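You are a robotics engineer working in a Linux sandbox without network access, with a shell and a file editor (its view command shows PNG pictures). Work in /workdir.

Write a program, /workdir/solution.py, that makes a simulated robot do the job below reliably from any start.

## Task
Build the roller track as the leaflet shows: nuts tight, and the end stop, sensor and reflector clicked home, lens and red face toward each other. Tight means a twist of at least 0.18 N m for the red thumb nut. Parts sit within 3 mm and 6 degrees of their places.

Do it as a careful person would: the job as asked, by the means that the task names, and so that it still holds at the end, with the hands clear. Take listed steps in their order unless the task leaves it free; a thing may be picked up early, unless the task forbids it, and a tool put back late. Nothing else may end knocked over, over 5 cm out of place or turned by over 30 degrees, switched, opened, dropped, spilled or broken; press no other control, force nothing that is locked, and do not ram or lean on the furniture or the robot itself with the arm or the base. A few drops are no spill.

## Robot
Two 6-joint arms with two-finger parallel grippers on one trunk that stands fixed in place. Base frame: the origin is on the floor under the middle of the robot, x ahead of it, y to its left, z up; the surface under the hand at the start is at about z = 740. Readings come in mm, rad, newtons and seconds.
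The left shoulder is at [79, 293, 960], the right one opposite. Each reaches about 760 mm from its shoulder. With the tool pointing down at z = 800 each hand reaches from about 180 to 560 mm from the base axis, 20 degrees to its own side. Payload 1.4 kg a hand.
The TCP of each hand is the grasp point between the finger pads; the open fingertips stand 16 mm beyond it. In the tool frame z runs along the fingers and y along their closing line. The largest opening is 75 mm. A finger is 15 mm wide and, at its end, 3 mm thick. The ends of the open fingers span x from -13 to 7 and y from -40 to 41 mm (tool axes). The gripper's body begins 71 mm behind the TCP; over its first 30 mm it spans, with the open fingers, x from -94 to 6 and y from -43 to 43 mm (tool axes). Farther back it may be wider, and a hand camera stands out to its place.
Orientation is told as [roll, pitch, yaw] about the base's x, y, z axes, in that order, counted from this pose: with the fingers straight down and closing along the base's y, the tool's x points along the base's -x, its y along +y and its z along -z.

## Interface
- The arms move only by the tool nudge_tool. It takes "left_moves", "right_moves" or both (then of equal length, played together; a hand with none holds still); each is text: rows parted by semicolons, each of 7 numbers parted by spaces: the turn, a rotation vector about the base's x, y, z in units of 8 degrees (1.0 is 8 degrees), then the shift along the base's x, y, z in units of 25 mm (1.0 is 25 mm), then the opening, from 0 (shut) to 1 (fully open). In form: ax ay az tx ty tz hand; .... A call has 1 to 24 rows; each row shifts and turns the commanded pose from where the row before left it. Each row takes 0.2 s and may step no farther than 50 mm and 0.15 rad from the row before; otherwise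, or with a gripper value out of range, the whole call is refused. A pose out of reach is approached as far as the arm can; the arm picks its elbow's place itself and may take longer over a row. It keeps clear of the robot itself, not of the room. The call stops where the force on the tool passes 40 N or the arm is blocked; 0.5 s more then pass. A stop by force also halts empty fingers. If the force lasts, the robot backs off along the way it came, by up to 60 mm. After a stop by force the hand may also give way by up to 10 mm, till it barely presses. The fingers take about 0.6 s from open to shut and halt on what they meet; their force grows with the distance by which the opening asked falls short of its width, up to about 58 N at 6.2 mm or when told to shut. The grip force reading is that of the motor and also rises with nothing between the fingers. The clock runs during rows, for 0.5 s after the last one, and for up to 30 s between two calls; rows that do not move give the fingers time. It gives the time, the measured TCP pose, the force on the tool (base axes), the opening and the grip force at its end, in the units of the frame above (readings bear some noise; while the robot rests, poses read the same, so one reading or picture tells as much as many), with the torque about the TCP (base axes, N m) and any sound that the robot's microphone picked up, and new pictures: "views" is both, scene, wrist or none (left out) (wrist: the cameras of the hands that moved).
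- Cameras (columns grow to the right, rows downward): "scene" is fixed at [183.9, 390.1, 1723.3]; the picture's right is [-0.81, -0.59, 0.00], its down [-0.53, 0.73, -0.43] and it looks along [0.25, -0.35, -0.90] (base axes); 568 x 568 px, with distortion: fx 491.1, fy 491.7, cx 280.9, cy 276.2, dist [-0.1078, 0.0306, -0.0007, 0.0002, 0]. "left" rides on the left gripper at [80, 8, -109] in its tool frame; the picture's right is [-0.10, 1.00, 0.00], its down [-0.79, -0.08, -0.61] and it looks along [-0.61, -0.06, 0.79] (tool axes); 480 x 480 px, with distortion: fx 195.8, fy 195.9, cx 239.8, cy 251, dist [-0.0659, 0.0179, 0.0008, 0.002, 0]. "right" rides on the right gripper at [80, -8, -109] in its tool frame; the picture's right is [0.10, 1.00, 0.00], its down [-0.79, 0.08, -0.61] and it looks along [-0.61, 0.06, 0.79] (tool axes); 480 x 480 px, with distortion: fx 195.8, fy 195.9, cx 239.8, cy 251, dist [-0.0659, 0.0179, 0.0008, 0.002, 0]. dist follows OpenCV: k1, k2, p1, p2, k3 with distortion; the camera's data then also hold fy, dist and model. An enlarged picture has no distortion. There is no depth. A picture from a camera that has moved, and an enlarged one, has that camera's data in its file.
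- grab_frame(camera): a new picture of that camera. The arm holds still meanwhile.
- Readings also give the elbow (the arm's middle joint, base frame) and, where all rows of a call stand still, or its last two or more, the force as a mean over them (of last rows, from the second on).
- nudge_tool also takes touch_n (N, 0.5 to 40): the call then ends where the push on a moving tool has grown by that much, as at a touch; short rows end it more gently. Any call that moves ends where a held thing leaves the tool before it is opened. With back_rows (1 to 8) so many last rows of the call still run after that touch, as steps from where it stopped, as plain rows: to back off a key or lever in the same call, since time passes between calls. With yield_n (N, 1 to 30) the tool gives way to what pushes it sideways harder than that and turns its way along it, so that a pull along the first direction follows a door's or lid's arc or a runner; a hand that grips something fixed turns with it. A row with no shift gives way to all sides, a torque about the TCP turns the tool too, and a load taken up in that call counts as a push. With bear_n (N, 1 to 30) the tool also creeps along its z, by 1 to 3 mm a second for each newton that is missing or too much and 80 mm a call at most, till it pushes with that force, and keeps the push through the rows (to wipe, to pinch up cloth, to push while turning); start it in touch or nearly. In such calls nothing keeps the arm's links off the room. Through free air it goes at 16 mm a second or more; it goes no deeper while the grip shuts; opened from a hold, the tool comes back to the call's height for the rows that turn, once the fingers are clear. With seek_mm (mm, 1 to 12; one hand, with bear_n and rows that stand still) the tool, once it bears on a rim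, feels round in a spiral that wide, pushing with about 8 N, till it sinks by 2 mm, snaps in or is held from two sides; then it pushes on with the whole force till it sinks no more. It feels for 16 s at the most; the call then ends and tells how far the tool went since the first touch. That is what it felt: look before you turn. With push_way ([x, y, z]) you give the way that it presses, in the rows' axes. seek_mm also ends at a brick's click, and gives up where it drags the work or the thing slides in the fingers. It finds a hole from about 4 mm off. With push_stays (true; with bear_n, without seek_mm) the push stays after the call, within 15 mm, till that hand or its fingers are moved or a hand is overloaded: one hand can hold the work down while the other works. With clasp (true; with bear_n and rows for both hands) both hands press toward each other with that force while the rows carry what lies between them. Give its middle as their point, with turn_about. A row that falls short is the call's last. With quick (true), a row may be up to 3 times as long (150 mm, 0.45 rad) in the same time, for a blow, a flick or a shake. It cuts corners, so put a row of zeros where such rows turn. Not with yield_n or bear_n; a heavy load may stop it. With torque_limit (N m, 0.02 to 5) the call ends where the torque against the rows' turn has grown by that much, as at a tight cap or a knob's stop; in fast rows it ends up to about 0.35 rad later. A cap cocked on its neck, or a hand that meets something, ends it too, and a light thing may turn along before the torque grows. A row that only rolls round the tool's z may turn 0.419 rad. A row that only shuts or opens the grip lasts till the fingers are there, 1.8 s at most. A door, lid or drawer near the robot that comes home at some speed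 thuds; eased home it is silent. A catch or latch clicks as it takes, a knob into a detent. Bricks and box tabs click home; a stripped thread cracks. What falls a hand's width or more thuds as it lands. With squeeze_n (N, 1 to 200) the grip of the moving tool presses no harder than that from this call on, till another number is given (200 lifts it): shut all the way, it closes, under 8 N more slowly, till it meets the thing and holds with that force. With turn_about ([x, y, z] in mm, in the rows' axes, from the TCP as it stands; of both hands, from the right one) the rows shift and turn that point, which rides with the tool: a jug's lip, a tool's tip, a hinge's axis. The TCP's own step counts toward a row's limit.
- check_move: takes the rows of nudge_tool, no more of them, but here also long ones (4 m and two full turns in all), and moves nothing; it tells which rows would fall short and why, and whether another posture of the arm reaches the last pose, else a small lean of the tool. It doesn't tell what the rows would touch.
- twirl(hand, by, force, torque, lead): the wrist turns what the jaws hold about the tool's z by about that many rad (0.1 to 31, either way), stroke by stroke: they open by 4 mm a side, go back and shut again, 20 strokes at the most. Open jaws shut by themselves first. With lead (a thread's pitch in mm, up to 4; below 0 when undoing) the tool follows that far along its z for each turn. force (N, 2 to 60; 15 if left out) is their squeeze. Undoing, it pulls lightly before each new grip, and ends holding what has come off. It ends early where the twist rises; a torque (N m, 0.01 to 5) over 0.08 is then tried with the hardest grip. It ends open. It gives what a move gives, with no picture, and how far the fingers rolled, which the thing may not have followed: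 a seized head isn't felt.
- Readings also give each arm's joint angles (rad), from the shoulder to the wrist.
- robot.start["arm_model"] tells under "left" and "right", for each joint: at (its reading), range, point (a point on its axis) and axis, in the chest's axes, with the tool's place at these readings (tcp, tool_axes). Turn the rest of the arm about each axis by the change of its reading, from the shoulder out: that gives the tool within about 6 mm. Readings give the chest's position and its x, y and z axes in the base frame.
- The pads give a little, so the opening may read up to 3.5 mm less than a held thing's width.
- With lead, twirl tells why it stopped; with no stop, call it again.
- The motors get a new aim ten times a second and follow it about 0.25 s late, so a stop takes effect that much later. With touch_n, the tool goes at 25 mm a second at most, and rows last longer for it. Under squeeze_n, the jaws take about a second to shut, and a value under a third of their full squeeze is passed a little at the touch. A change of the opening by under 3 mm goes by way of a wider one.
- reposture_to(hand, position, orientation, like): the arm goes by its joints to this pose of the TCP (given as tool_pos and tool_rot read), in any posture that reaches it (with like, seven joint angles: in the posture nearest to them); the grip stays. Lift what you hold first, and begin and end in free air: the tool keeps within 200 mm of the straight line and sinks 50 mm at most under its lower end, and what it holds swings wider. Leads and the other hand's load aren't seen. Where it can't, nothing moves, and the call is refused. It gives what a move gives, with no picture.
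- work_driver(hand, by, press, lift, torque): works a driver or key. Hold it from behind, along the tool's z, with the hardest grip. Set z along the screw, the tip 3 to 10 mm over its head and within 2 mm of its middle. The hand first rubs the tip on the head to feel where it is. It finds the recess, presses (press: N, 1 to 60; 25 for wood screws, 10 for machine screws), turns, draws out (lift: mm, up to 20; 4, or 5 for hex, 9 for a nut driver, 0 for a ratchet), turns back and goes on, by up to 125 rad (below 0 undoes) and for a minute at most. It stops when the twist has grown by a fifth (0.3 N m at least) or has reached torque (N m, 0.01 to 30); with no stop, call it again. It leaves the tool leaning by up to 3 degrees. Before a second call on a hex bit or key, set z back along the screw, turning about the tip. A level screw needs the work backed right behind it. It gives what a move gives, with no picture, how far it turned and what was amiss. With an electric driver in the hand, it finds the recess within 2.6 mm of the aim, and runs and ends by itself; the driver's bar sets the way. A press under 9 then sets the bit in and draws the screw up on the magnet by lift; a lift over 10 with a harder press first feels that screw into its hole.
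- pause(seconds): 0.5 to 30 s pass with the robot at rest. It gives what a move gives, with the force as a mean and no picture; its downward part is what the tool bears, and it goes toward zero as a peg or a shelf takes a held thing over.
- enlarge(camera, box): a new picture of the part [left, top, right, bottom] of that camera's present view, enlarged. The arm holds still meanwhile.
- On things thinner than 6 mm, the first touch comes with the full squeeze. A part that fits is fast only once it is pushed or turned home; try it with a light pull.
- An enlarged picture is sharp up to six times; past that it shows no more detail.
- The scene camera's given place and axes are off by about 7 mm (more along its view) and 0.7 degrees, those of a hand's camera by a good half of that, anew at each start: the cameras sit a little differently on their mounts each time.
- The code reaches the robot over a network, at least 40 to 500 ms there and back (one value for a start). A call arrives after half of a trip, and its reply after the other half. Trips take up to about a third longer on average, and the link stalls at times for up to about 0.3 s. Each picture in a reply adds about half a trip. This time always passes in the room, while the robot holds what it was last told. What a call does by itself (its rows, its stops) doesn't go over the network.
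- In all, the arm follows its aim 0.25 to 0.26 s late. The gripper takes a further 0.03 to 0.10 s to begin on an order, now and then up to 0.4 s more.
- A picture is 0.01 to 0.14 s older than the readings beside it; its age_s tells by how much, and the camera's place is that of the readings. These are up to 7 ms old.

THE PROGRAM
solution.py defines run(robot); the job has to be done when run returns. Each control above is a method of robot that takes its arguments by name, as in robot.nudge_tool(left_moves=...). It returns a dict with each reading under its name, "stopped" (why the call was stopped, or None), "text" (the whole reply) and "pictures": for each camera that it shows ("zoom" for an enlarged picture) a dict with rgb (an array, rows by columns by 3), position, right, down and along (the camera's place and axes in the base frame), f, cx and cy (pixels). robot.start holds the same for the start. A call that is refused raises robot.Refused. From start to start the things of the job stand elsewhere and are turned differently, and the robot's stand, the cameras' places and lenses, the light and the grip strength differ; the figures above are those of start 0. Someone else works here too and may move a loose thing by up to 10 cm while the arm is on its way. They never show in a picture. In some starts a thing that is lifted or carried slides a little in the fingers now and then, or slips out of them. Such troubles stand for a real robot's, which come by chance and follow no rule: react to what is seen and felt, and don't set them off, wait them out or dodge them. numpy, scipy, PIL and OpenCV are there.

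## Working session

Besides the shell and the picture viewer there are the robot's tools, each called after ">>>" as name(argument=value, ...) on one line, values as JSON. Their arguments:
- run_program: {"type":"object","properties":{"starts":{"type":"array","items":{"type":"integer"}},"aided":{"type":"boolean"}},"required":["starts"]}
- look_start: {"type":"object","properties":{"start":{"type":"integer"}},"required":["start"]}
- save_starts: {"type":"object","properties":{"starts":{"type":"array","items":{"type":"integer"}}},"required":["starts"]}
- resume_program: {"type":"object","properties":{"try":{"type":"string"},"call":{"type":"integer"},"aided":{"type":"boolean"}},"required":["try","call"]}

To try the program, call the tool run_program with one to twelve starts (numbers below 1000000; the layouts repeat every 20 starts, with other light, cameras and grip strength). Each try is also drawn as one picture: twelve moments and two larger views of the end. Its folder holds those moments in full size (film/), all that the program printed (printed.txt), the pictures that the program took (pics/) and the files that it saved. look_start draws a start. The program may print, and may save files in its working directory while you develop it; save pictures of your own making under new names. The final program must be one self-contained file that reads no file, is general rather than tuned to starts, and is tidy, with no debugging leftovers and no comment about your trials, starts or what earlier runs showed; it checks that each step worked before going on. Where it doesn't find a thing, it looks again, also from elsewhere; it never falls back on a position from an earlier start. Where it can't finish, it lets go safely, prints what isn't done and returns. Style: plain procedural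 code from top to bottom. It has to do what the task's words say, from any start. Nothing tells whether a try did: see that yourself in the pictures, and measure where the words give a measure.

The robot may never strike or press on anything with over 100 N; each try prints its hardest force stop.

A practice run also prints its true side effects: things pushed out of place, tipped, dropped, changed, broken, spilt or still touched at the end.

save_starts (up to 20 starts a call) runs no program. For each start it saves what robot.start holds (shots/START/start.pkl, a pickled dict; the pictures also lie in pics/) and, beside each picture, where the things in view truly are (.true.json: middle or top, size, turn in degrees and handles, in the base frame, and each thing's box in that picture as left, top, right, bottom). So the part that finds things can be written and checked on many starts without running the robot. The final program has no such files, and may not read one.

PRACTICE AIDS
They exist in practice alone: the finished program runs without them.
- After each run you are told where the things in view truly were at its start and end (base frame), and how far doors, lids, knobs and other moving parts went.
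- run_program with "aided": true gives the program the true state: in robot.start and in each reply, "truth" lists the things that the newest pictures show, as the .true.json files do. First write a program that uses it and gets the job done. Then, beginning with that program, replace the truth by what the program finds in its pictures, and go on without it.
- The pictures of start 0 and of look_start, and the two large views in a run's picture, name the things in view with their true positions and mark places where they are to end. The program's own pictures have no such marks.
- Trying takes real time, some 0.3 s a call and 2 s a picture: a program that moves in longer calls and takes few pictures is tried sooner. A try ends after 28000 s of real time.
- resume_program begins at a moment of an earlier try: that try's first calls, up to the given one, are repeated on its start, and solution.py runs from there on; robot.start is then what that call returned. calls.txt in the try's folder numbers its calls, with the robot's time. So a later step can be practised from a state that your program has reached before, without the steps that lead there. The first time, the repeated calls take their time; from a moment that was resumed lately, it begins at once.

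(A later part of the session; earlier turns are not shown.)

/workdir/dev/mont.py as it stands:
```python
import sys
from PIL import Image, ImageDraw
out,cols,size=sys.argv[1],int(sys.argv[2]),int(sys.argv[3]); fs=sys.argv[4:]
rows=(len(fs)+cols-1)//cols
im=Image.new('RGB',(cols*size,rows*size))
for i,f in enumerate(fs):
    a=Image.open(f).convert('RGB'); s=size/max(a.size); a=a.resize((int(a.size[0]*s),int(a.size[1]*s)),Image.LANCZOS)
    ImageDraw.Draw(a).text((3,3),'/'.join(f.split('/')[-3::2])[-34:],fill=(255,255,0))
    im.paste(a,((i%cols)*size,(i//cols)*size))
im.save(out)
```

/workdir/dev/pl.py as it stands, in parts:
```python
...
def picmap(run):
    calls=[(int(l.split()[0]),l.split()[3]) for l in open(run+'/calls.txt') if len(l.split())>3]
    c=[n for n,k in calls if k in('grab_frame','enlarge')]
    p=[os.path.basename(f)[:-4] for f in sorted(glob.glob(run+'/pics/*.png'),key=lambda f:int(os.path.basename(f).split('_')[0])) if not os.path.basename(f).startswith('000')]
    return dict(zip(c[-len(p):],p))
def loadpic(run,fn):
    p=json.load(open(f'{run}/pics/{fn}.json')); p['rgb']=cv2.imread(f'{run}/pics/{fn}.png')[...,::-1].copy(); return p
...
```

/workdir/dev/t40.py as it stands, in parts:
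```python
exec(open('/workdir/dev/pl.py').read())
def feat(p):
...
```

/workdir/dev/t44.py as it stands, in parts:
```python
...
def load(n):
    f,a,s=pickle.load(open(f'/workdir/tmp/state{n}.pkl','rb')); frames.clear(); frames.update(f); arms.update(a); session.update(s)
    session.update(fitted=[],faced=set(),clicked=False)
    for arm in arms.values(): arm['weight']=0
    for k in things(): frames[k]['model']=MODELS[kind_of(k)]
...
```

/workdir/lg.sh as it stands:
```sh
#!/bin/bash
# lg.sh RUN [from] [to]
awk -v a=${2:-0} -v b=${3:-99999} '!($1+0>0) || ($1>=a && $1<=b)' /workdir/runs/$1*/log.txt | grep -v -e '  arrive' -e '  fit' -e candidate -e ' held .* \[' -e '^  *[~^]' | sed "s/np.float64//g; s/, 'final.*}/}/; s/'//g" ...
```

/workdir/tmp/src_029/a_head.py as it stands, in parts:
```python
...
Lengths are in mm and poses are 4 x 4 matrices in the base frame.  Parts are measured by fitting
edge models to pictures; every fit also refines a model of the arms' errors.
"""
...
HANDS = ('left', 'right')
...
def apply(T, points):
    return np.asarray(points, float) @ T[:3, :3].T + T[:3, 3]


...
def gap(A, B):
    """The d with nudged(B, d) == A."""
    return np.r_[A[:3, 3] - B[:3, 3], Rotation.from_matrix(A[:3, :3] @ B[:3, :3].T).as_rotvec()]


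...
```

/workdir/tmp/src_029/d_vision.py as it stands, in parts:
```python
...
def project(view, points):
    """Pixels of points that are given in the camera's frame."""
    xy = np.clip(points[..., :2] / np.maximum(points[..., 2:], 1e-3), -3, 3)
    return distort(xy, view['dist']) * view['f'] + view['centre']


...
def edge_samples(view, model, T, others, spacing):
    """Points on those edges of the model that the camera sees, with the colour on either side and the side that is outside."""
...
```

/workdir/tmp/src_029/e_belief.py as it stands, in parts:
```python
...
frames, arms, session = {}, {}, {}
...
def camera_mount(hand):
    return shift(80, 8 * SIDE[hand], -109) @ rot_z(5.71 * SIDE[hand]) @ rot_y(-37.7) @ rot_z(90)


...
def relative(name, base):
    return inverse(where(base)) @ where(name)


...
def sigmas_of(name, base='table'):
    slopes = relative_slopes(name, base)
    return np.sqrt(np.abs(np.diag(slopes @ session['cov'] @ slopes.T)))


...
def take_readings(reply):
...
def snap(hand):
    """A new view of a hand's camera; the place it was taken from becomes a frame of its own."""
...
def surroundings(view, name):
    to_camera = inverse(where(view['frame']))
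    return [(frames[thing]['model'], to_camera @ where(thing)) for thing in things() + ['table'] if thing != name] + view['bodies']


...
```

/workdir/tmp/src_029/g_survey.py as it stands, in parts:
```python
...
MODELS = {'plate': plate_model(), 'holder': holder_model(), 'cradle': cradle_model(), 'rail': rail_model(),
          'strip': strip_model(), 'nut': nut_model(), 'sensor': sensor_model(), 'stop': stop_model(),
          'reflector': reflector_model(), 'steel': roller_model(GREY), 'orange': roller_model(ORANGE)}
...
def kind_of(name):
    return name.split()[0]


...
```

```bash
cd /workdir && cat dev/pl.py dev/rp.py dev/t44.py mk.sh dev/ed.py; ls runs/029_start3/pics | wc -l; du -sh runs; df -h /workdir | tail -1; head -c 700 runs/029_start3/pics/002_left.json
```

```text
exec(open('/workdir/dev/rp.py').read())
def picmap(run):
    calls=[(int(l.split()[0]),l.split()[3]) for l in open(run+'/calls.txt') if len(l.split())>3]
    c=[n for n,k in calls if k in('grab_frame','enlarge')]
    p=[os.path.basename(f)[:-4] for f in sorted(glob.glob(run+'/pics/*.png'),key=lambda f:int(os.path.basename(f).split('_')[0])) if not os.path.basename(f).startswith('000')]
    return dict(zip(c[-len(p):],p))
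def loadpic(run,fn):
    p=json.load(open(f'{run}/pics/{fn}.json')); p['rgb']=cv2.imread(f'{run}/pics/{fn}.png')[...,::-1].copy(); return p
def cam_of(hand,p):
    T=told(p)@inverse(camera_mount(hand)); q=joints_for(hand,T)
    return forward(hand,q+arms[hand]['offsets'])@frames[hand+' camera']['pose'],forward(hand,q+arms[hand]['offsets'])
# replay of the survey recordings
exec(open('/workdir/dev/vl.py').read())
import json,time
def recdir(n): return glob.glob(f'/workdir/runs/01[012]_start{n}')[0]
class Replay:
        s.start,s.rec=pickle.load(open(path+'/rec.pkl','rb')); s.i=0
    def __getattr__(s,k):
        def f(**kw):
            kk,_,r=s.rec[s.i]; s.i+=1; assert kk==k,(kk,k); return r
        return f
def truth(n):
    out={}
    for f in glob.glob(f'/workdir/shots/{n}/pics/*.true.json'):
        for t in json.load(open(f))['things']: out[(t['name'],)+tuple(t['centre'])]=t
    return list(out.values())
def replay_survey(n):
    r=Replay(recdir(n)); begin(r); views=[]
    for k in range(7):
        take_readings(r.nudge_tool())
        for hand in HANDS:
            views.append(snap(hand))
            if len(views)<=4: measure_fingers(views[-1])
    return views
# offline dry run of the whole plan on the surveyed layouts
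exec(open('/workdir/dev/rp.py').read())
def load(n):
    f,a,s=pickle.load(open(f'/workdir/tmp/state{n}.pkl','rb')); frames.clear(); frames.update(f); arms.update(a); session.update(s)
    session.update(fitted=[],faced=set(),clicked=False)
    for arm in arms.values(): arm['weight']=0
    for k in things(): frames[k]['model']=MODELS[kind_of(k)]
def setpose(name,T): frames[name].update(parent='table',pose=inverse(where('table'))@T)
MSG=[]
def desc(hand,grip,T,how='held'):
    G=T@grip[how]; return f"{hand[0]}{grip['pitch']}{'t' if grip['width']==25.8 else ''}/{strain(hand,G):.1f}"
def take_up(hand,name,grip): MSG.append(f"{name}:"+desc(hand,grip,where(name),'taken')+('' if np.allclose(grip['taken'],grip['held']) else 'LEAN%.0f'%np.degrees(np.linalg.norm(gap(grip['taken'],grip['held'])[3:])))); arms[hand].update(holds=name,grip=grip)
def set_down(hand,pose):
    name=arms[hand]['holds']; arms[hand]['holds']=None; MSG.append('park(%.0f,%.0f,%.0f)%s;'%(*pose[:2,3],pose[2,3]-where('table')[2,3],desc(hand,arms[hand]['grip'],pose))); setpose(name,pose)
def drag(hand,name,tool,way,length):
    MSG.append('%s:drag%d@%.0f/%.1f;'%(name,length,np.degrees(np.arccos(-tool[2,2])),strain(hand,tool))); setpose(name,shift(*length*way)@where(name))
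def draw_plate(goal): setpose('plate',goal)
if __name__=='__main__':
  for n in map(int,sys.argv[1:]):
    load(n); t=time.time(); MSG.clear()
    try: bring_plate()
    except Trouble as e: MSG.append('!!!'+str(e)); setpose('plate',plate_goal())
    print('L',n,'plate',where('plate')[:2,3].round(),*[m for m in MSG if '!' in m or 'drag' in m],len(MSG)); worst=0
    for kind,places in leaflet():
        MSG.clear(); name=next_part(kind,places[0])
        try:
            hand=fetch(name,places,ENTRIES[kind][1]+10); grip=arms[hand]['grip']; arms[hand]['holds']=None
            place=min(places,key=lambda p:strain(hand,where('plate')@p@grip['held'])); MSG.append('-> '+desc(hand,grip,where('plate')@place))
            if not holdable(name,where('plate')@place,grip,'held'): MSG.append('!!!COLLIDES')
        except Trouble as e: MSG.append('!!!'+str(e)); place=places[0]
        frames[name].update(parent='plate',pose=place); session['fitted'].append(name)
        if kind=='nut' and max(len(turning_range(h,name)) for h in HANDS)<80: MSG.append('!range%d'%(2.5*max(len(turning_range(h,name)) for h in HANDS)))
        m=' '.join(MSG)
        if len(MSG)>5 or '!' in m or re.search(r'/(2.[3-9]|3\.)',m) or len(sys.argv)==2: print('    ',m)
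    print('     %.0f s'%(time.time()-t),flush=True)
#!/bin/bash
cd /workdir && cat src/[a-z]_*.py dev/$1.py > solution.py && python -c "import ast;ast.parse(open('solution.py').read())" && python dev/undef.py solution.py
def sub(path, old, new, count=1):
    path='/workdir/src/'+path+'.py' if '/' not in path else path
    s=open(path).read(); assert s.count(old)>=1, (path, old); assert count!=1 or s.count(old)==1, ('many',path,old); open(path,'w').write(s.replace(old,new))
def between(path, a, b, new):
    path='/workdir/src/'+path+'.py' if '/' not in path else path
    s=open(path).read(); i=s.index(a); j=s.index(b,i+1) if b else len(s); open(path,'w').write(s[:i]+new+s[j:])
750
2.2G	runs
/dev/vda        252G  3.7G   78G   5% /
{"position": [256.2, 275.9, 1153.2], "right": [0.0911, 0.9952, 0.0353], "down": [0.5231, -0.078, 0.8487], "along": [0.8474, -0.0589, -0.5277], "f": 195.8, "cx": 239.8, "cy": 251.0, "fy": 195.9, "dist": [-0.0659, 0.0179, 0.0008, 0.002, 0], "model": "radial", "age_s": 0.042}
```

```bash
cd /workdir && cat dev/vl.py && cat > dev/ph.py <<'E'
# replay of a phase of a recorded run, from a checkpoint
exec(open('/workdir/dev/pl.py').read())
class Feeder:
    def __init__(s,run):
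        s.run='/workdir/runs/'+run; s.rec={c:(k,kw,r) for c,k,kw,r in pickle.load(open(s.run+'/rec.pkl','rb'))}; s.map=picmap(s.run); s.call=0
        s.off=min(s.rec)-1 if False else 0
    def grab_frame(s,camera): return {'pictures':{camera:loadpic(s.run,s.map[s.call])}}
    def enlarge(s,camera,box): return {'pictures':{'zoom':loadpic(s.run,s.map[s.call+1])}}
    def events(s,a,b):
        for c in range(a,b+1):
            if c not in s.rec: continue
            k,kw,r=s.rec[c]; s.call=c
            if k=='nudge_tool': take_readings(r)
            yield c,k,kw,r
def load_ck(run,n):
    f,a,s,calls=pickle.load(open(f'/workdir/runs/{run}/ck/{n}.pkl','rb'))
    frames.clear(); frames.update({k:{**v,'model':v['model'] if k=='table' else MODELS[kind_of(k)] if v['model'] else None} for k,v in f.items()})
    arms.update(a); session.update({'turned':{},**s}); session['robot']=Feeder(run); return session['robot']
def eul(T): return np.round(Rotation.from_matrix(T[:3,:3]).as_euler('xyz',degrees=True),2)
def draw(view,items,k=2,path=None):
    im=cv2.resize(view['rgb'].astype(np.uint8)[...,::-1],None,fx=k,fy=k,interpolation=cv2.INTER_CUBIC)
    for model,T,others,col in items:
        pts=edge_samples(view,model,T,others,3)[0]
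        for x,y in np.round((project(view,apply(T,pts))+.5)*k-.5).astype(int):
            if 0<=x<im.shape[1] and 0<=y<im.shape[0]: im[y:y+2,x:x+2]=col
    if path: cv2.imwrite(path,im)
    return im
E
cat > dev/t60.py <<'E'
exec(open('/workdir/dev/ph.py').read())
R=load_ck('029_start3',497)
for n in ['table','plate','rail 1','rail 2','steel 1','steel 2','orange 1','orange 2']: print(n,frames[n]['parent'],frames[n]['pose'][:3,3],eul(frames[n]['pose']),sigmas_of(n,frames[n]['parent'])*[1,1,1,57,57,57])
for h in HANDS: print(h,arms[h]['offsets']*57,gap(frames[h+' camera']['pose'],camera_mount(h))*[1,1,1,57,57,57])
for c,k,kw,r in R.events(498,498):
    v=snap('right'); 
    draw(v,[(frames[n]['model'],relative(n,v['frame']),surroundings(v,n),col) for n,col in (('plate',(0,255,0)),('rail 1',(255,0,255)),('rail 2',(0,255,255)),('strip 1',(255,0,0)))],3,'/workdir/tmp/a.png')
E
python dev/t60.py
```

```text
import glob,pickle,sys,os
_src=''.join(open(f).read() for f in sorted(glob.glob('/workdir/src/[a-z]_*.py')))
exec(compile(_src,'src','exec'))
np.set_printoptions(precision=2,suppress=True,linewidth=200)
def told(p):
    T=np.eye(4); T[:3,:3]=Rotation.from_matrix(np.c_[p['right'],p['down'],p['along']]).as_matrix(); T[:3,3]=p['position']; return T
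def readpose(r,h):
    T=np.eye(4); T[:3,:3]=Rotation.from_euler('xyz',r[h+'_tool_rot']).as_matrix()@TOOL_DOWN[:3,:3]; T[:3,3]=r[h+'_tool_pos']; return T
def readq(r,h): return joints_for(h,readpose(r,h),np.array(r[h+'_joint angles'])[[0,1,3,4,5,6]])[0]
def overlay(view,bodies,others=[],scale=2,img=None,allpts=False):
    im=cv2.resize(view['rgb'].astype(np.uint8)[...,::-1],None,fx=scale,fy=scale,interpolation=cv2.INTER_CUBIC) if img is None else img
    for i,(m,T) in enumerate(bodies):
        if allpts:
            px=project(view,apply(T,m['points'])); col=[(255,0,255)]*len(px)
        else:
            pts,tan,ac,b,a=edge_samples(view,m,T,[x for j,x in enumerate(bodies) if j!=i]+others)
            if not len(pts): continue
            px,ac,J=edge_rows(view,T,pts,tan); f,w=find_edges(view,px,ac,b,a,2)
            col=[(0,255,0) if (ww>0.3 and abs(ff)<.6) else (0,255,255) if ww>0.3 and abs(ff)<1.2 else (255,0,255) if aa!=bb else (255,200,100) for ff,ww,aa,bb in zip(f,w,a,b)]
        for p,c in zip(px,col):
            x,y=np.round((p+.5)*scale-.5).astype(int)
            if 0<=x<im.shape[1] and 0<=y<im.shape[0]: im[y:y+2,x:x+2]=c
    return im
def tile(ims,cols,path):
    h,w=ims[0].shape[:2]; ims=[cv2.resize(i,(w,h)) for i in ims]; ims+= [np.zeros_like(ims[0])]*(-len(ims)%cols)
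    cv2.imwrite(path,np.vstack([np.hstack(ims[i:i+cols]) for i in range(0,len(ims),cols)]))
table None [  0.     0.   738.48] [0. 0. 0.] [0.   0.   0.79 0.   0.   0.  ]
plate table [430.3   77.07  -0.46] [ -0.21  -0.29 -88.37] [0.6  0.64 0.4  0.06 0.09 0.11]
rail 1 plate [-0.69 60.89 11.98] [-0.5   0.05  0.15] [0.04 0.05 0.05 0.06 0.02 0.02]
rail 2 plate [ -1.92 -63.02  12.38] [ 0.18 -0.85 -0.  ] [0.25 0.24 0.37 0.35 0.19 0.07]
steel 1 plate [-96.    0.   39.5] [  0.   0. -90.] [0.5  0.5  0.3  0.23 0.23 0.23]
steel 2 plate [64.   0.  39.5] [  0.   0. -90.] [0.5  0.5  0.3  0.23 0.23 0.23]
orange 1 plate [96.   0.  39.5] [  0.   0. -90.] [0.5  0.5  0.3  0.23 0.23 0.23]
orange 2 plate [32.   0.  39.5] [  0.   0. -90.] [0.5  0.5  0.3  0.23 0.23 0.23]
left [ 0.12  0.07  0.28 -0.39  2.2  -0.14] [-1.12 -4.8  -3.97 -0.1   0.06 -0.38]
right [ 0.54  0.24 -0.14 -2.08 -0.6  -1.24] [-3.01 -0.11  1.06 -0.41  0.12  0.01]
```

View /workdir/tmp/a.png

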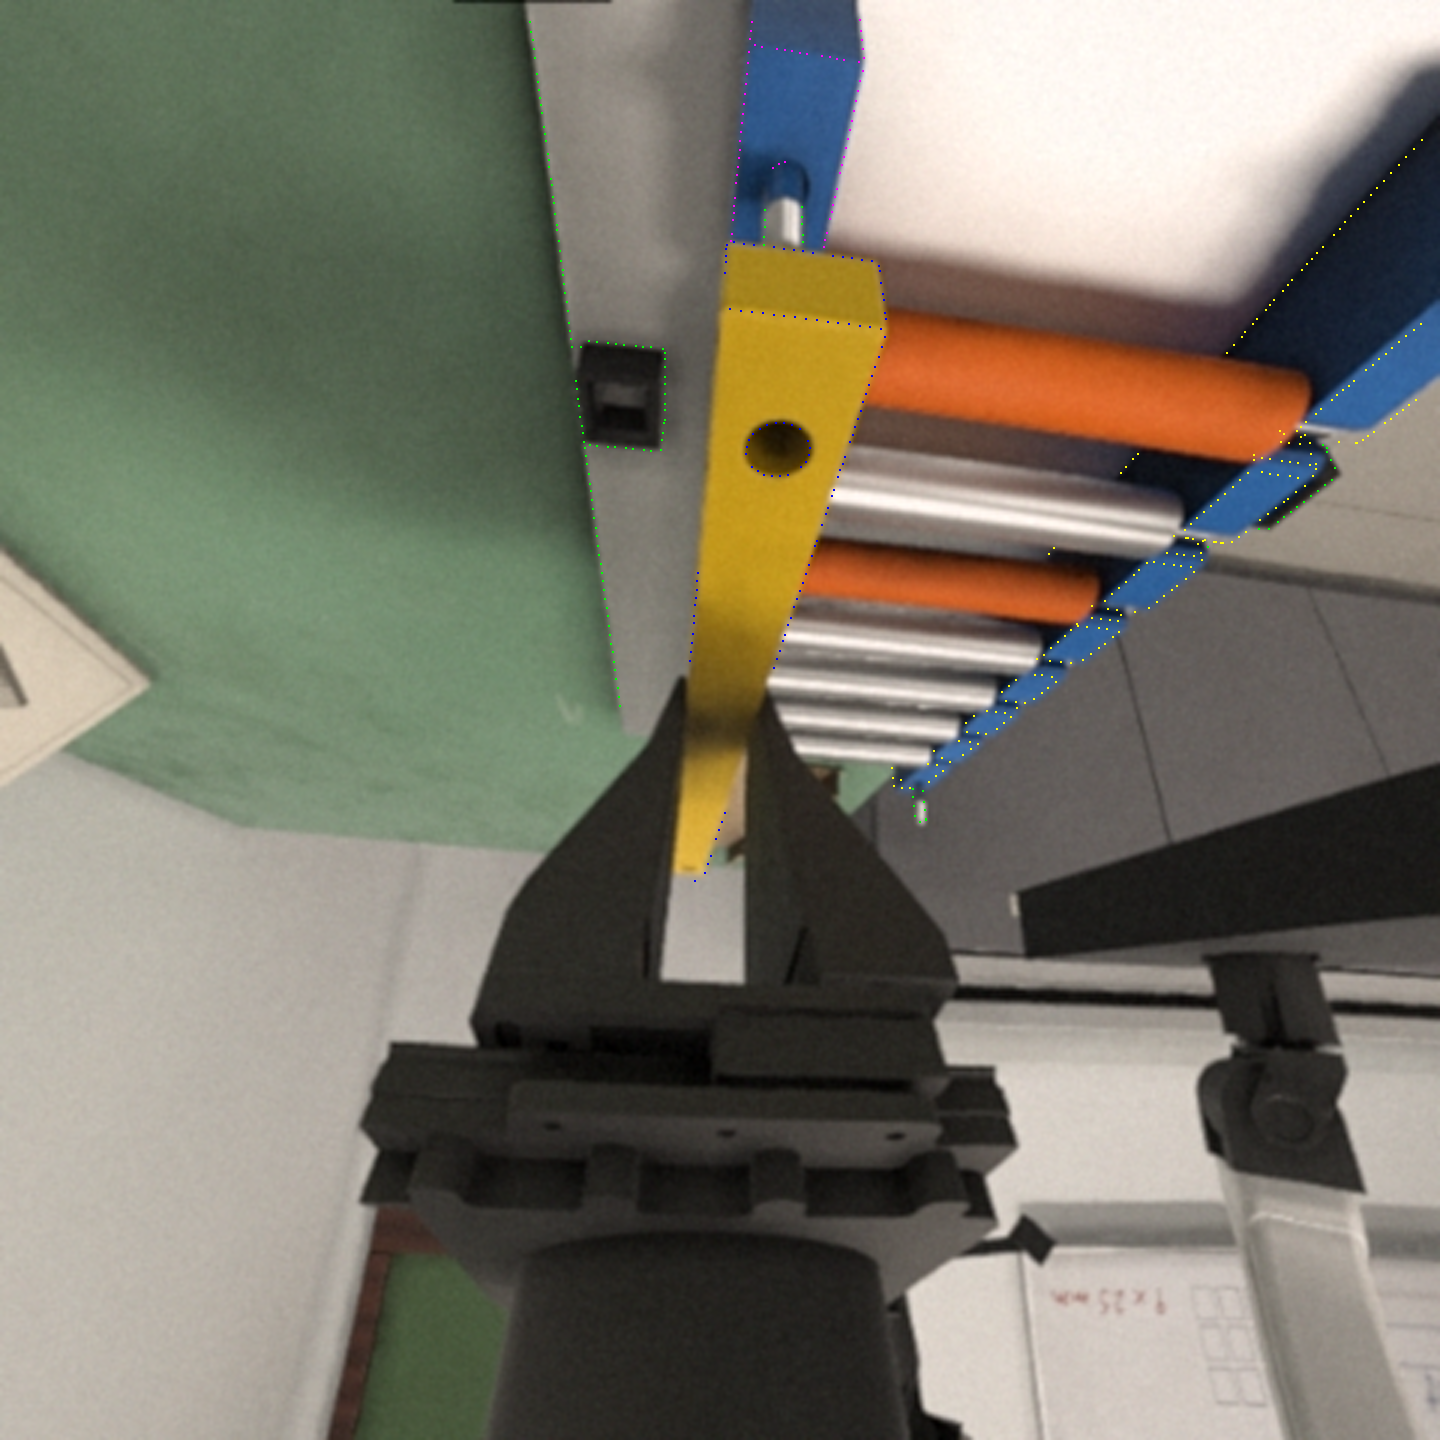

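```bash
cd /workdir && for s in 0 3 5 16 7 11; do echo == $s; python - <<E
import re
last={};cur=None;out=[]
for l in open('runs/029_start$s/log.txt'):
    m=re.match(r"\s*(\d+)\s+\S+ take (\w+) (\w+ ?\d?) \{'pitch': (\d+).*?\} (\[.*\]) (\S+)",l)
    if m: last[m[3].strip()]=(m[2],m[4],m[5],m[6])
    m=re.match(r"\s*(\d+)\s+\S+ CHECKPOINT (.*) held",l)
    if m: cur=[m[1],m[2],last[m[2]],0,0]; out.append(cur)
    if ' pressed ' in l and cur: cur[3]+=1
    if ' line ' in l and cur: cur[4]+=1
print('; '.join(f"{c[0]} {c[1]} {c[2][0][0]}{c[2][1]} p{c[3]} l{c[4]}" for c in out))
E
done
```

```text
== 0
63 rail 1 l30 p2 l2; 125 rail 2 l10 p1 l3; 165 steel 2 l20 p1 l1; 196 steel 2 r0 p1 l1; 220 steel 1 l20 p1 l1; 251 steel 1 r0 p2 l4; 291 steel 3 l10 p1 l1; 319 steel 4 l10 p1 l2; 356 steel 5 l10 p1 l2; 376 steel 5 l10 p4 l5; 430 steel 5 l10 p1 l1; 456 orange 1 l30 p1 l2; 486 orange 2 l10 p1 l2; 519 orange 2 r0 p1 l1; 544 strip 1 r10 p10 l20; 659 strip 1 r10 p1 l1; 673 strip 1 r10 p1 l3; 698 strip 1 r10 p1 l1; 736 strip 2 r40 p1 l1; 764 nut 1 r30 p8 l12; 890 nut 1 l0 p9 l32; 1113 nut 1 l15 p1 l3; 1148 nut 1 l30 p8 l14
== 3
109 rail 1 l30 p1 l2; 163 rail 2 l0 p1 l1; 193 steel 2 l10 p1 l1; 221 steel 4 l0 p1 l2; 251 steel 3 l0 p1 l1; 275 steel 5 l0 p1 l2; 304 steel 1 l10 p1 l1; 328 orange 1 l10 p1 l2; 347 orange 1 l10 p1 l1; 382 orange 1 r10 p1 l1; 409 orange 2 l0 p1 l2; 498 strip 1 r30 p9 l23; 617 strip 1 r30 p9 l22; 734 strip 1 r30 p10 l27; 863 strip 1 r30 p10 l29; 975 strip 1 r30 p10 l24; 1101 strip 1 r30 p10 l20
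== 5
59 rail 1 l20 p1 l1; 86 rail 2 l40 p1 l1; 112 steel 2 l10 p1 l2; 144 steel 1 l10 p1 l1; 170 steel 3 l10 p1 l1; 191 steel 4 l0 p1 l1; 219 steel 5 l0 p1 l1; 246 orange 1 l20 p1 l1; 273 orange 2 l10 p1 l2; 306 strip 2 r30 p3 l7; 349 strip 2 r30 p10 l26; 478 strip 2 r30 p7 l12; 590 strip 1 r10 p1 l1; 621 nut 1 l30 p1 l1; 713 nut 3 r30 p3 l4; 860 nut 2 r15 p7 l9; 994 nut 4 r0 p1 l1; 1109 stop r0 p1 l1; 1127 stop r0 p1 l1; 1148 stop r0 p1 l1; 1169 stop r0 p1 l1; 1187 stop r0 p1 l1; 1206 stop r0 p1 l7
== 16
61 rail 1 l10 p1 l1; 106 rail 2 l0 p1 l1; 133 steel 2 l10 p1 l1; 147 steel 2 l10 p1 l3; 165 steel 2 l10 p1 l1; 181 steel 2 l10 p1 l1; 195 steel 2 l10 p9 l9; 259 steel 2 l10 p5 l7; 315 steel 1 l0 p1 l1; 343 steel 3 l0 p1 l1; 364 steel 4 l0 p1 l1; 386 steel 5 l0 p1 l2; 414 orange 1 l10 p1 l1; 440 orange 2 l0 p1 l1; 470 orange 2 l0 p1 l1; 543 strip 1 r40 p1 l1; 558 strip 1 r40 p10 l21; 651 strip 1 r40 p10 l11; 727 strip 1 r40 p1 l3; 751 strip 1 r40 p10 l24; 873 strip 1 r40 p10 l26
== 7
109 rail 1 l40 p1 l8
== 11
104 rail 1 l30 p1 l11
```

```bash
cd /workdir && W=200 ./lg.sh 029_start0 146 280 | grep -v "stops so far" | grep -v -e " miss " -e " width " | head -70; echo; W=200 ./lg.sh 029_start16 119 200 | grep -v "stops so far" | grep -v -e " miss " -e " width " | head -50
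```

```text
 149  243.8 FITTED rail 2 True [[-0.67, 0.04, -1.37], [-0.66, 0.56, 0.56]]
 149  243.8 CHECKPOINT rail 2 fitted resume at 148
 149  243.8 take left steel 2 {pitch: 20, width: 18, opening: 25.0, loose: 22.5} [448.54, 180.7, 760.3] 0.03
 165  274.6 CHECKPOINT steel 2 held resume at 164
 169  279.9 line steel 2 19.5 [[0.85, -0.56, -2.05], [0.14, -0.55, -1.91]]
 171  282.9 pressed steel 2 [[-1.77, -2.12, 4.48], [-1.68, -2.12, 5.39]] (0, 0)
 173  285.5 home steel 2 3 [[-1.2, -2.11, 0.27], [-1.44, -2.11, 1.04]]
 177  291.6 FITTED steel 2 True [[-1.56, -3.3, 0.17], [-2.41, -3.3, 0.72]]
 179  294.4 FITTED steel 2 True [[-1.71, -3.14, 0.0], [-2.49, -3.14, 0.62]]
 179  294.4 TROUBLE the steel 2 has not stayed in its place
 181  298.9 take right steel 2 {pitch: 0, width: 18, opening: 25.0, loose: 22.5} [421.85, -153.67, 779.56] 0.0
 196  326.9 CHECKPOINT steel 2 held resume at 195
 198  329.6 line steel 2 19.5 [[0.61, -0.6, 0.5], [0.34, -0.59, 1.22]]
 200  333.0 pressed steel 2 [[0.29, -0.11, 6.03], [0.42, -0.1, 6.67]] (0, 0)
 202  335.9 home steel 2 3 [[-0.97, -0.17, -1.27], [-1.1, -0.16, -0.14]]
 206  342.4 FITTED steel 2 True [[-0.67, 0.16, -1.9], [-2.0, 0.18, -0.37]]
 206  342.4 CHECKPOINT steel 2 fitted resume at 205
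 206  342.4 take left steel 1 {pitch: 20, width: 18, opening: 25.0, loose: 22.5} [448.2, 252.21, 758.71] 0.01
 220  371.8 CHECKPOINT steel 1 held resume at 219
 224  377.4 line steel 1 19.5 [[0.83, 0.07, 1.1], [1.15, 0.07, 0.92]]
 226  380.6 pressed steel 1 [[-1.79, -2.31, 2.73], [-1.48, -2.3, 4.07]] (0, 0)
 228  383.3 home steel 1 3 [[-1.4, -2.63, 0.12], [-1.7, -2.62, 1.5]]
 232  389.9 FITTED steel 1 True [[-2.22, -3.29, 0.17], [-2.54, -3.27, 2.58]]
 234  392.7 FITTED steel 1 True [[-2.41, -3.04, -0.41], [-2.53, -3.03, 1.52]]
 234  392.7 TROUBLE the steel 1 has not stayed in its place
 236  397.2 take right steel 1 {pitch: 0, width: 18, opening: 25.0, loose: 22.5} [420.23, -88.7, 778.11] 0.0
 251  425.8 CHECKPOINT steel 1 held resume at 250
 253  428.1 line steel 1 19.5 [[1.33, -1.83, 2.23], [0.69, -1.75, 6.62]]
 257  432.7 line steel 1 19.5 [[-0.87, 1.28, -0.45], [-0.71, 1.3, 2.0]]
 259  435.8 pressed steel 1 [[-0.45, 1.15, 6.02], [-0.74, 1.37, 13.45]] (0, 0)
 263  440.8 line steel 1 19.5 [[0.2, 0.73, 0.64], [-0.33, 0.99, -7.32]]
 267  445.5 line steel 1 19.5 [[-0.19, 0.3, -0.4], [0.26, 0.31, -1.91]]
 269  448.1 pressed steel 1 [[-0.49, 1.32, 3.38], [-1.26, 1.33, 3.81]] (0, 0)
 271  450.3 home steel 1 3 [[-0.32, 1.37, 1.05], [-0.89, 1.37, 0.42]]
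 275  456.5 FITTED steel 1 True [[-1.46, 1.33, -0.86], [-1.77, 1.33, -0.43]]
 275  456.5 CHECKPOINT steel 1 fitted resume at 274
 275  456.5 take left steel 3 {pitch: 10, width: 18, opening: 25.0, loose: 22.5} [447.36, 288.05, 758.78] 0.0
  File "solution.py", line 2212, in dev_run
    main(robot)
  File "solution.py", line 2221, in main
    build()
  File "solution.py", line 2129, in build
    persist(fit_part, name, places)
  File "solution.py", line 2119, in persist
    return step(*arguments)
  File "solution.py", line 2068, in fit_part
    confirm(hand, name, place, rise)
  File "solution.py", line 2050, in confirm
    raise Trouble(fthe {name} has not stayed in its place)
<run_path>.Trouble: the nut 1 has not stayed in its place


 119  168.5 FITTED rail 2 True [[-1.17, -0.67, -0.98], [-1.16, -1.16, 0.84]]
 119  168.5 CHECKPOINT rail 2 fitted resume at 118
 119  168.5 take left steel 2 {pitch: 10, width: 18, opening: 25.0, loose: 22.5} [420.73, 308.29, 760.2] 0.0
 133  192.4 CHECKPOINT steel 2 held resume at 132
 135  194.1 line steel 2 19.5 [[-1.57, 0.46, 0.16], [-0.97, 0.46, -0.03]]
 137  196.4 pressed steel 2 [[-0.37, -2.16, 5.82], [-0.77, -2.16, 5.9]] (0, 0)
 139  198.3 home steel 2 3 [[-0.26, -2.97, -0.86], [-0.41, -2.73, 6.78]]
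 141  200.0 home steel 2 6 [[-0.3, -4.26, -0.75], [0.0, -3.94, 8.1]]
 143  201.8 home steel 2 10 [[-0.18, -3.14, -0.35], [0.61, -3.11, 2.51]]
 143  201.8 TROUBLE the steel 2 does not go home
 147  206.2 CHECKPOINT steel 2 held resume at 146
 149  207.8 line steel 2 19.5 [[-0.09, 5.3, -2.24], [0.25, 5.42, -7.85]]
 151  209.3 line steel 2 19.5 [[0.64, 1.68, 0.34], [0.28, 1.68, -0.41]]
 153  210.6 line steel 2 19.5 [[-0.66, 0.7, 0.04], [0.06, 0.71, -0.08]]
 155  213.0 pressed steel 2 [[0.34, -1.65, 7.79], [0.28, -1.65, 8.44]] (0, 0)
 157  214.9 home steel 2 3 [[0.65, -2.74, -1.25], [0.27, -2.32, 8.92]]
 159  216.6 home steel 2 6 [[0.4, -0.87, -1.5], [0.38, -0.4, 9.35]]
 161  218.3 home steel 2 10 [[0.69, -0.46, -1.7], [0.34, 0.05, 9.57]]
 161  218.3 TROUBLE the steel 2 does not go home
 165  223.1 CHECKPOINT steel 2 held resume at 164
 169  226.7 line steel 2 19.5 [[-0.09, 0.44, -1.4], [-0.12, 0.44, -1.33]]
 171  228.9 pressed steel 2 [[-1.08, -1.42, 9.84], [-1.01, -1.42, 9.97]] (0, 0)
 173  230.7 home steel 2 3 [[0.56, -0.4, 8.63], [0.33, -0.4, 8.93]]
 175  232.7 home steel 2 6 [[0.43, 0.14, 4.71], [0.31, 0.14, 4.31]]
 177  234.4 home steel 2 10 [[0.45, 0.26, -1.48], [0.4, 0.87, 10.8]]
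 177  234.4 TROUBLE the steel 2 does not go home
 181  239.3 CHECKPOINT steel 2 held resume at 180
 183  241.1 line steel 2 19.5 [[0.62, -0.66, -0.07], [0.68, -0.66, -0.12]]
 185  243.6 pressed steel 2 [[0.57, -0.33, 10.44], [0.33, -0.33, 10.24]] (0, 0)
 187  245.5 home steel 2 3 [[0.63, 1.82, 4.79], [0.3, 1.96, 10.75]]
 189  247.8 home steel 2 6 [[0.01, 3.1, 6.95], [0.5, 3.13, 4.27]]
 191  249.9 home steel 2 10 [[-0.05, 3.71, 7.1], [0.57, 3.75, 3.97]]
 191  249.9 TROUBLE the steel 2 does not go home
 195  254.9 CHECKPOINT steel 2 held resume at 194
 199  258.7 line steel 2 19.5 [[-0.07, 0.28, -0.48], [-0.66, 0.28, -0.81]]
  File "solution.py", line 2212, in dev_run
    main(robot)
  File "solution.py", line 2221, in main
    build()
  File "solution.py", line 2129, in build
    persist(fit_part, name, places)
  File "solution.py", line 2119, in persist
    return step(*arguments)
  File "solution.py", line 2063, in fit_part
    enter(hand, place)
  File "solution.py", line 1953, in enter
    raise Trouble(fthe {name} does not go in)
<run_path>.Trouble: the strip 1 does not go in
```

```bash
cd /workdir && awk '$1>=128 && $1<=178' runs/029_start16/log.txt | grep -v "stops so far" | cut -c1-200 | grep -v "fit rail"; 
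```

```text
 128  184.9 width steel 2 16.7
 129  186.5   arrive l free move [-0. -0. 14.] off [5.18 0.35 4.15] dq [ 0 -7 -8 -3  1  1] F [ 0.8 -0.3 -2.7]
 130  188.5   arrive l free move [ 0.  0. 25.] off [ 0.7  -0.02  1.48] dq [ 0 -5  1 -2  0  0] F [-0.5  1.1 -3. ]
 131  188.5   fit steel 2 ov139 share 0.91 sup 0.86 n 44 surprise 2.1 slack 0
 131  188.5 held steel 2 [-1.55  0.12  6.69] [179.9  11.2  -0.2]
 132  192.4   arrive l free move [   5. -292.   13.] off [ 0.75 -3.46  4.41] dq [ 4 -5 -9  3 -4 -2] F [0.2 0.3 1.3]
 133  192.4   fit plate ov140 share 0.94 sup 0.66 n 236 surprise 1.8 slack 0
 133  192.4   fit steel 2 ov140 share 0.00 sup 0.00 n 0 surprise 0.0 slack 0
 133  192.4 held steel 2 [-1.83  0.1   6.8 ] [179.9  11.2  -0.2]
 133  192.4 CHECKPOINT steel 2 held resume at 132
 134  194.1   arrive l free move [ -2.   2. -22.] off [0.33 0.83 0.61] dq [-1 -2  1  1  3  1] F [ 1.7 -0.5 -0.1]
 135  194.1   fit plate ov141 share 0.93 sup 0.56 n 253 surprise 1.2 slack 0
 135  194.1   fit steel 2 ov141 share 0.91 sup 0.79 n 22 surprise 0.1 slack 0
 135  194.1 held steel 2 [-1.87  0.07  6.91] [179.9  11.   -0.2]
 135  194.1 line steel 2 19.5 [[-1.57, 0.46, 0.16], [-0.97, 0.46, -0.03]]
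 136  196.4   arrive l push move [ -1.  -2. -10.] off [-1.88  0.77 -3.67] dq [ 1  3 10 -8  1  2] F [-0.6  0.4  1.6]
 137  196.4   fit plate ov142 share 0.94 sup 0.59 n 265 surprise 0.6 slack 0
 137  196.4   fit steel 2 ov142 share 0.70 sup 0.55 n 33 surprise 2.2 slack 0
 137  196.4 held steel 2 [-1.87  0.12  6.9 ] [179.9  10.8  -0.1]
 137  196.4 pressed steel 2 [[-0.37, -2.16, 5.82], [-0.77, -2.16, 5.9]] (0, 0)
 138  198.3   arrive l push move [ 2. -1. -6.] off [-2.93  0.51  0.71] dq [ 2 -5  6  6 -2 -1] F [-1.4  1.6  3.7]
 139  198.3   fit plate ov143 share 0.94 sup 0.61 n 269 surprise 0.9 slack 0
 139  198.3   fit steel 2 ov143 share 0.65 sup 0.53 n 34 surprise 0.4 slack 10
 139  198.3 held steel 2 [-2.24  0.03  5.09] [179.9  14.   -0.2]
 139  198.3 home steel 2 3 [[-0.26, -2.97, -0.86], [-0.41, -2.73, 6.78]]
 140  200.0   arrive l push move [ 3. -0. -3.] off [-3.07  0.09  2.24] dq [  0   1 -11  26 -10   1] F [ 4.1 -2.3  5.5]
 141  200.0   fit plate ov144 share 0.94 sup 0.60 n 260 surprise 0.3 slack 0
 141  200.0   fit steel 2 ov144 share 0.91 sup 0.85 n 22 surprise 1.8 slack 4
 141  200.0 held steel 2 [-1.46 -0.2   3.68] [179.7  17.   -0.4]
 141  200.0 home steel 2 6 [[-0.3, -4.26, -0.75], [0.0, -3.94, 8.1]]
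 142  201.8   arrive l push move [ 4. -0. -4.] off [-4.59  0.31  2.57] dq [ 3 -4 -6 27 -8  1] F [ 3.1 -2.3  8.9]
 143  201.8   fit plate ov145 share 0.94 sup 0.55 n 247 surprise 0.6 slack 0
 143  201.8   fit steel 2 ov145 share 0.86 sup 0.75 n 22 surprise 2.6 slack 10
 143  201.8 held steel 2 [-1.9  -0.57  6.3 ] [179.4  17.4  -1. ]
 143  201.8 home steel 2 10 [[-0.18, -3.14, -0.35], [0.61, -3.11, 2.51]]
 143  201.8 TROUBLE the steel 2 does not go home
 144  203.2   arrive l push move [0. 0. 0.] off [ 0.32 -0.26  1.25] dq [ 0 -2 -1  1  0  1] F [-0.8  1.   0. ]
 145  205.2   arrive l free move [ 0.  0. 30.] off [-0.28  0.08 -1.02] dq [ 0  2  1 -1  0  0] F [ 0.3 -0.1 -1.8]
 146  206.2   arrive l free move [3. 1. 6.] off [ 2.14 -1.32  2.49] dq [ -1   0 -10   4   1   7] F [ 3.2 -2.8 -1.6]
 147  206.2   fit plate ov146 share 0.92 sup 0.56 n 220 surprise 1.1 slack 0
 147  206.2   fit steel 2 ov146 share 0.00 sup 0.00 n 0 surprise 0.0 slack 0
 147  206.2 held steel 2 [-1.94 -0.57  6.32] [179.4  17.4  -1. ]
 147  206.2 CHECKPOINT steel 2 held resume at 146
 148  207.8   arrive l free move [ -1.   1. -19.] off [ 0.48  0.13 -0.13] dq [ 0  0  0 -1  2  4] F [ 3.6 -3.8  0.1]
 149  207.8   fit plate ov147 share 0.93 sup 0.65 n 227 surprise 0.6 slack 0
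 149  207.8   fit steel 2 ov147 share 1.00 sup 1.00 n 16 surprise 7.5 slack 0
 149  207.8 held steel 2 [-5.76 -0.6  11.91] [179.3  14.8  -0.9]
 149  207.8 line steel 2 19.5 [[-0.09, 5.3, -2.24], [0.25, 5.42, -7.85]]
 150  209.3   arrive l free move [-5. -0.  5.] off [ 0.63 -0.1  -0.27] dq [ 0  2 -2 -1  1 -3] F [-2.5  1.6 -0.3]
 151  209.3   fit plate ov148 share 0.95 sup 0.57 n 238 surprise 0.4 slack 0
 151  209.3   fit steel 2 ov148 share 0.94 sup 0.87 n 18 surprise 0.6 slack 0
 151  209.3 held steel 2 [-6.09 -0.62 12.51] [179.3  14.6  -0.8]
 151  209.3 line steel 2 19.5 [[0.64, 1.68, 0.34], [0.28, 1.68, -0.41]]
 152  210.6   arrive l free move [-2.  0. -0.] off [0.53 0.39 0.33] dq [-1  1 -3  3  3  4] F [-0.5  0.6 -0.1]
 153  210.6   fit plate ov149 share 0.94 sup 0.59 n 249 surprise 0.5 slack 0
 153  210.6   fit steel 2 ov149 share 1.00 sup 1.00 n 20 surprise 0.2 slack 0
 153  210.6 held steel 2 [-6.23 -0.6  12.76] [179.3  14.5  -0.8]
 153  210.6 line steel 2 19.5 [[-0.66, 0.7, 0.04], [0.06, 0.71, -0.08]]
 154  213.0   arrive l push move [ -1.  -1. -10.] off [-1.7  -0.27 -1.18] dq [ 0 -1  7 -5 -7  1] F [-1.9  1.8  3.4]
 155  213.0   fit plate ov150 share 0.94 sup 0.63 n 264 surprise 0.4 slack 0
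 155  213.0   fit steel 2 ov150 share 1.00 sup 1.00 n 28 surprise 0.2 slack 0
 155  213.0 held steel 2 [-6.34 -0.6  12.91] [179.3  14.5  -0.8]
 155  213.0 pressed steel 2 [[0.34, -1.65, 7.79], [0.28, -1.65, 8.44]] (0, 0)
 156  214.9   arrive l push move [ 2.  0. -8.] off [-1.46 -0.19  3.49] dq [ 0 -9  2  8 -7  0] F [-1.7  0.8  5.3]
 157  214.9   fit plate ov151 share 0.94 sup 0.63 n 267 surprise 0.2 slack 0
 157  214.9   fit steel 2 ov151 share 0.93 sup 0.83 n 30 surprise 1.1 slack 4
 157  214.9 held steel 2 [-5.28 -0.62 12.6 ] [179.3  18.9  -0.8]
 157  214.9 home steel 2 3 [[0.65, -2.74, -1.25], [0.27, -2.32, 8.92]]
 158  216.6   arrive l push move [ 2.  0. -5.] off [-1.05 -0.6   3.68] dq [ -3  -7  -5  14 -15   2] F [ 3.8 -2.6  6.8]
 159  216.6   fit plate ov152 share 0.94 sup 0.59 n 260 surprise 0.3 slack 0
 159  216.6   fit steel 2 ov152 share 0.96 sup 0.92 n 23 surprise 1.0 slack 4
 159  216.6 held steel 2 [-5.86 -0.63 12.31] [179.2  23.4  -0.8]
 159  216.6 home steel 2 6 [[0.4, -0.87, -1.5], [0.38, -0.4, 9.35]]
 160  218.3   arrive l push move [-0.  0. -5.] off [-1.85 -0.77  2.95] dq [ 2 -7 -1 11 -5  2] F [ 2.3 -1.6  9.9]
 161  218.3   fit plate ov153 share 0.93 sup 0.70 n 262 surprise 1.5 slack 0
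 161  218.3   fit steel 2 ov153 share 0.95 sup 0.88 n 22 surprise 1.3 slack 4
 161  218.3 held steel 2 [-6.55 -0.65 13.05] [179.2  28.3  -0.8]
 161  218.3 home steel 2 10 [[0.69, -0.46, -1.7], [0.34, 0.05, 9.57]]
 161  218.3 TROUBLE the steel 2 does not go home
 162  219.7   arrive l push move [0. 0. 0.] off [ 0.78 -0.66  1.84] dq [ 0 -4  0 -1  0  0] F [-0.8  1.5  1. ]
 163  221.7   arrive l free move [ 0. -0. 30.] off [ 0.41 -0.57 -0.37] dq [ 0  0  2 -6  0 -1] F [ 0.1  0.4 -3.5]
 164  223.1   arrive l free move [-2.  2.  1.] off [ 1.98 -0.39  0.1 ] dq [ 0  5 -8  2  6  3] F [ 3.3 -3.4 -1.4]
 165  223.1   fit plate ov154 share 0.89 sup 0.84 n 205 surprise 1.0 slack 0
 165  223.1   fit steel 2 ov154 share 0.00 sup 0.00 n 0 surprise 0.0 slack 0
 165  223.1 held steel 2 [-6.53 -0.66 13.05] [179.2  28.3  -0.8]
 165  223.1 CHECKPOINT steel 2 held resume at 164
 166  224.7   arrive l free move [ -1.   0. -16.] off [ 1.09 -0.82  0.39] dq [ 1  1 -2 -3  4  2] F [-0.4 -0.2  1.7]
 167  225.7   arrive l free move [-1.  1. -0.] off [-2.39  2.61 -2.07] dq [-1  0  7  4 -1 -4] F [-2.   0.5  0.4]
 168  226.7   arrive l free move [ 3. -2.  1.] off [-0.02  0.16 -0.23] dq [ 0  1  0  0  0 -2] F [-1.5  2.5  1.2]
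 169  226.7   fit plate ov155 share 0.91 sup 0.81 n 228 surprise 0.6 slack 0
 169  226.7   fit steel 2 ov155 share 1.00 sup 1.00 n 11 surprise 0.1 slack 0
 169  226.7 held steel 2 [-6.48 -0.67 13.26] [179.3  28.5  -0.8]
 169  226.7 line steel 2 19.5 [[-0.09, 0.44, -1.4], [-0.12, 0.44, -1.33]]
 170  228.9   arrive l push move [-1. -0. -9.] off [-1.67  0.74  0.02] dq [ 0 -5  8 -1 -2  2] F [ 0.2 -0.5  3.6]
 171  228.9   fit plate ov156 share 0.88 sup 0.72 n 257 surprise 0.9 slack 0
 171  228.9   fit steel 2 ov156 share 1.00 sup 1.00 n 23 surprise 0.1 slack 0
 171  228.9 held steel 2 [-6.58 -0.72 13.25] [179.3  28.5  -0.7]
 171  228.9 pressed steel 2 [[-1.08, -1.42, 9.84], [-1.01, -1.42, 9.97]] (0, 0)
 172  230.7   arrive l push move [  1.  -1. -10.] off [-0.3   0.02  8.04] dq [  0 -21   1  14  -1  -1] F [-0.4  0.1  7.7]
 173  230.7   fit plate ov157 share 0.89 sup 0.63 n 246 surprise 1.2 slack 0
 173  230.7   fit steel 2 ov157 share 0.95 sup 0.90 n 22 surprise 1.9 slack 0
 173  230.7 held steel 2 [-6.61 -0.76 13.17] [179.3  28.9  -0.7]
 173  230.7 home steel 2 3 [[0.56, -0.4, 8.63], [0.33, -0.4, 8.93]]
 174  232.7   arrive l push move [ 0.  0. -9.] off [-0.77 -0.83  4.03] dq [  1 -12   3   4  -4  -1] F [-0.3  0.5 10.3]
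 175  232.7   fit plate ov158 share 0.88 sup 0.61 n 253 surprise 1.6 slack 0
 175  232.7   fit steel 2 ov158 share 0.08 sup 0.13 n 24 surprise 0.2 slack 0
 175  232.7 held steel 2 [-6.62 -0.76 13.19] [179.3  28.9  -0.7]
 175  232.7 home steel 2 6 [[0.43, 0.14, 4.71], [0.31, 0.14, 4.31]]
 176  234.4   arrive l push move [-0.  0. -4.] off [-0.1  -0.03  3.5 ] dq [ 0 -9  0  7  0  0] F [-4.4  3.9 12.3]
 177  234.4   fit plate ov159 share 0.87 sup 0.66 n 247 surprise 1.2 slack 0
 177  234.4   fit steel 2 ov159 share 1.00 sup 1.00 n 14 surprise 1.9 slack 4
 177  234.4 held steel 2 [-6.9  -0.82 13.1 ] [179.   34.8  -0.9]
 177  234.4 home steel 2 10 [[0.45, 0.26, -1.48], [0.4, 0.87, 10.8]]
 177  234.4 TROUBLE the steel 2 does not go home
 178  236.0   arrive l push move [0. 0. 0.] off [ 1.22 -0.23  2.01] dq [ 0 -4 -1  0  4  0] F [-0.3  1.   0.8]
```

```bash
cd /workdir && python dev/mont.py tmp/m1.png 2 720 runs/029_start16/ov/0141.jpg runs/029_start16/ov/0143.jpg runs/029_start16/ov/0153.jpg runs/029_start16/ov/0157.jpg; grep -n "rail" runs/029_start16/log.txt | awk '$2>=100 && $2<=145' | cut -c1-160 | head -40
```

```text
246: 100  143.3   fit rail 2 ov130 share 0.97 sup 0.95 n 76 surprise 1.2 slack 0
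248: 101  145.5 miss rail 2 [0.04, -0.67, 0.04, 0.0, -0.0, -0.0]
249: 102  146.7 width rail 2 15.7
251: 104  148.7   fit rail 2 ov131 share 1.00 sup 1.00 n 68 surprise 0.2 slack 0
252: 104  148.7 held rail 2 [-29.87  -0.05  27.72] [-179.8    0.4    0. ]
255: 106  153.4   fit rail 1 ov132 share 0.99 sup 0.93 n 155 surprise 1.3 slack 0
256: 106  153.4   fit rail 2 ov132 share 1.00 sup 0.91 n 42 surprise 0.3 slack 0
257: 106  153.4 held rail 2 [-29.88  -0.    27.94] [180.    0.4   0. ]
258: 106  153.4 CHECKPOINT rail 2 held resume at 105
263: 110  157.3   fit rail 1 ov133 share 0.99 sup 0.92 n 171 surprise 0.6 slack 0
264: 110  157.3   fit rail 2 ov133 share 1.00 sup 0.91 n 42 surprise 0.1 slack 0
265: 110  157.3 held rail 2 [-29.84   0.01  27.85] [179.9   0.4   0. ]
266: 110  157.3 line rail 2 62.0 [[0.34, -0.51, -1.78], [0.34, -0.18, -1.78]]
269: 112  159.2   fit rail 1 ov134 share 1.00 sup 1.00 n 173 surprise 0.4 slack 0
270: 112  159.2   fit rail 2 ov134 share 1.00 sup 0.95 n 42 surprise 0.0 slack 0
271: 112  159.2 held rail 2 [-29.83   0.01  27.82] [179.9   0.4   0. ]
272: 112  159.2 pressed rail 2 [[0.18, -1.21, 47.31], [0.19, -0.76, 48.87]] (0, 0)
276: 115  163.6   fit rail 1 ov135 share 0.98 sup 0.95 n 131 surprise 0.5 slack 0
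277: 115  163.6   fit rail 2 ov135 share 0.96 sup 0.88 n 72 surprise 0.2 slack 0
278: 115  163.6 held rail 2 [-29.86   0.01  27.9 ] [179.9   0.4   0. ]
279: 115  163.6 home rail 2 3 [[-1.25, -0.57, -0.81], [-1.25, -1.0, 0.35]]
283: 119  168.5   fit rail 1 ov136 share 0.98 sup 0.94 n 168 surprise 0.9 slack 0
284: 119  168.5   fit rail 2 ov136 share 0.99 sup 0.92 n 78 surprise 0.1 slack 0
285: 119  168.5 FITTED rail 2 True [[-1.17, -0.67, -0.98], [-1.16, -1.16, 0.84]]
286: 119  168.5 CHECKPOINT rail 2 fitted resume at 118
306: 133  192.4   fit rail 1 ov140 share 0.99 sup 0.95 n 110 surprise 1.4 slack 0
307: 133  192.4   fit rail 2 ov140 share 0.99 sup 0.92 n 187 surprise 4.2 slack 0
313: 135  194.1   fit rail 1 ov141 share 1.00 sup 1.00 n 100 surprise 0.9 slack 0
314: 135  194.1   fit rail 2 ov141 share 0.99 sup 0.95 n 197 surprise 0.6 slack 0
320: 137  196.4   fit rail 1 ov142 share 0.99 sup 0.94 n 101 surprise 0.6 slack 0
321: 137  196.4   fit rail 2 ov142 share 0.95 sup 0.66 n 210 surprise 0.3 slack 0
327: 139  198.3   fit rail 1 ov143 share 1.00 sup 1.00 n 102 surprise 0.5 slack 0
328: 139  198.3   fit rail 2 ov143 share 0.98 sup 0.93 n 205 surprise 0.4 slack 0
334: 141  200.0   fit rail 1 ov144 share 1.00 sup 1.00 n 101 surprise 0.7 slack 0
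335: 141  200.0   fit rail 2 ov144 share 0.98 sup 0.91 n 209 surprise 0.7 slack 0
341: 143  201.8   fit rail 1 ov145 share 1.00 sup 1.00 n 103 surprise 0.7 slack 0
342: 143  201.8   fit rail 2 ov145 share 1.00 sup 0.97 n 215 surprise 0.3 slack 0
```

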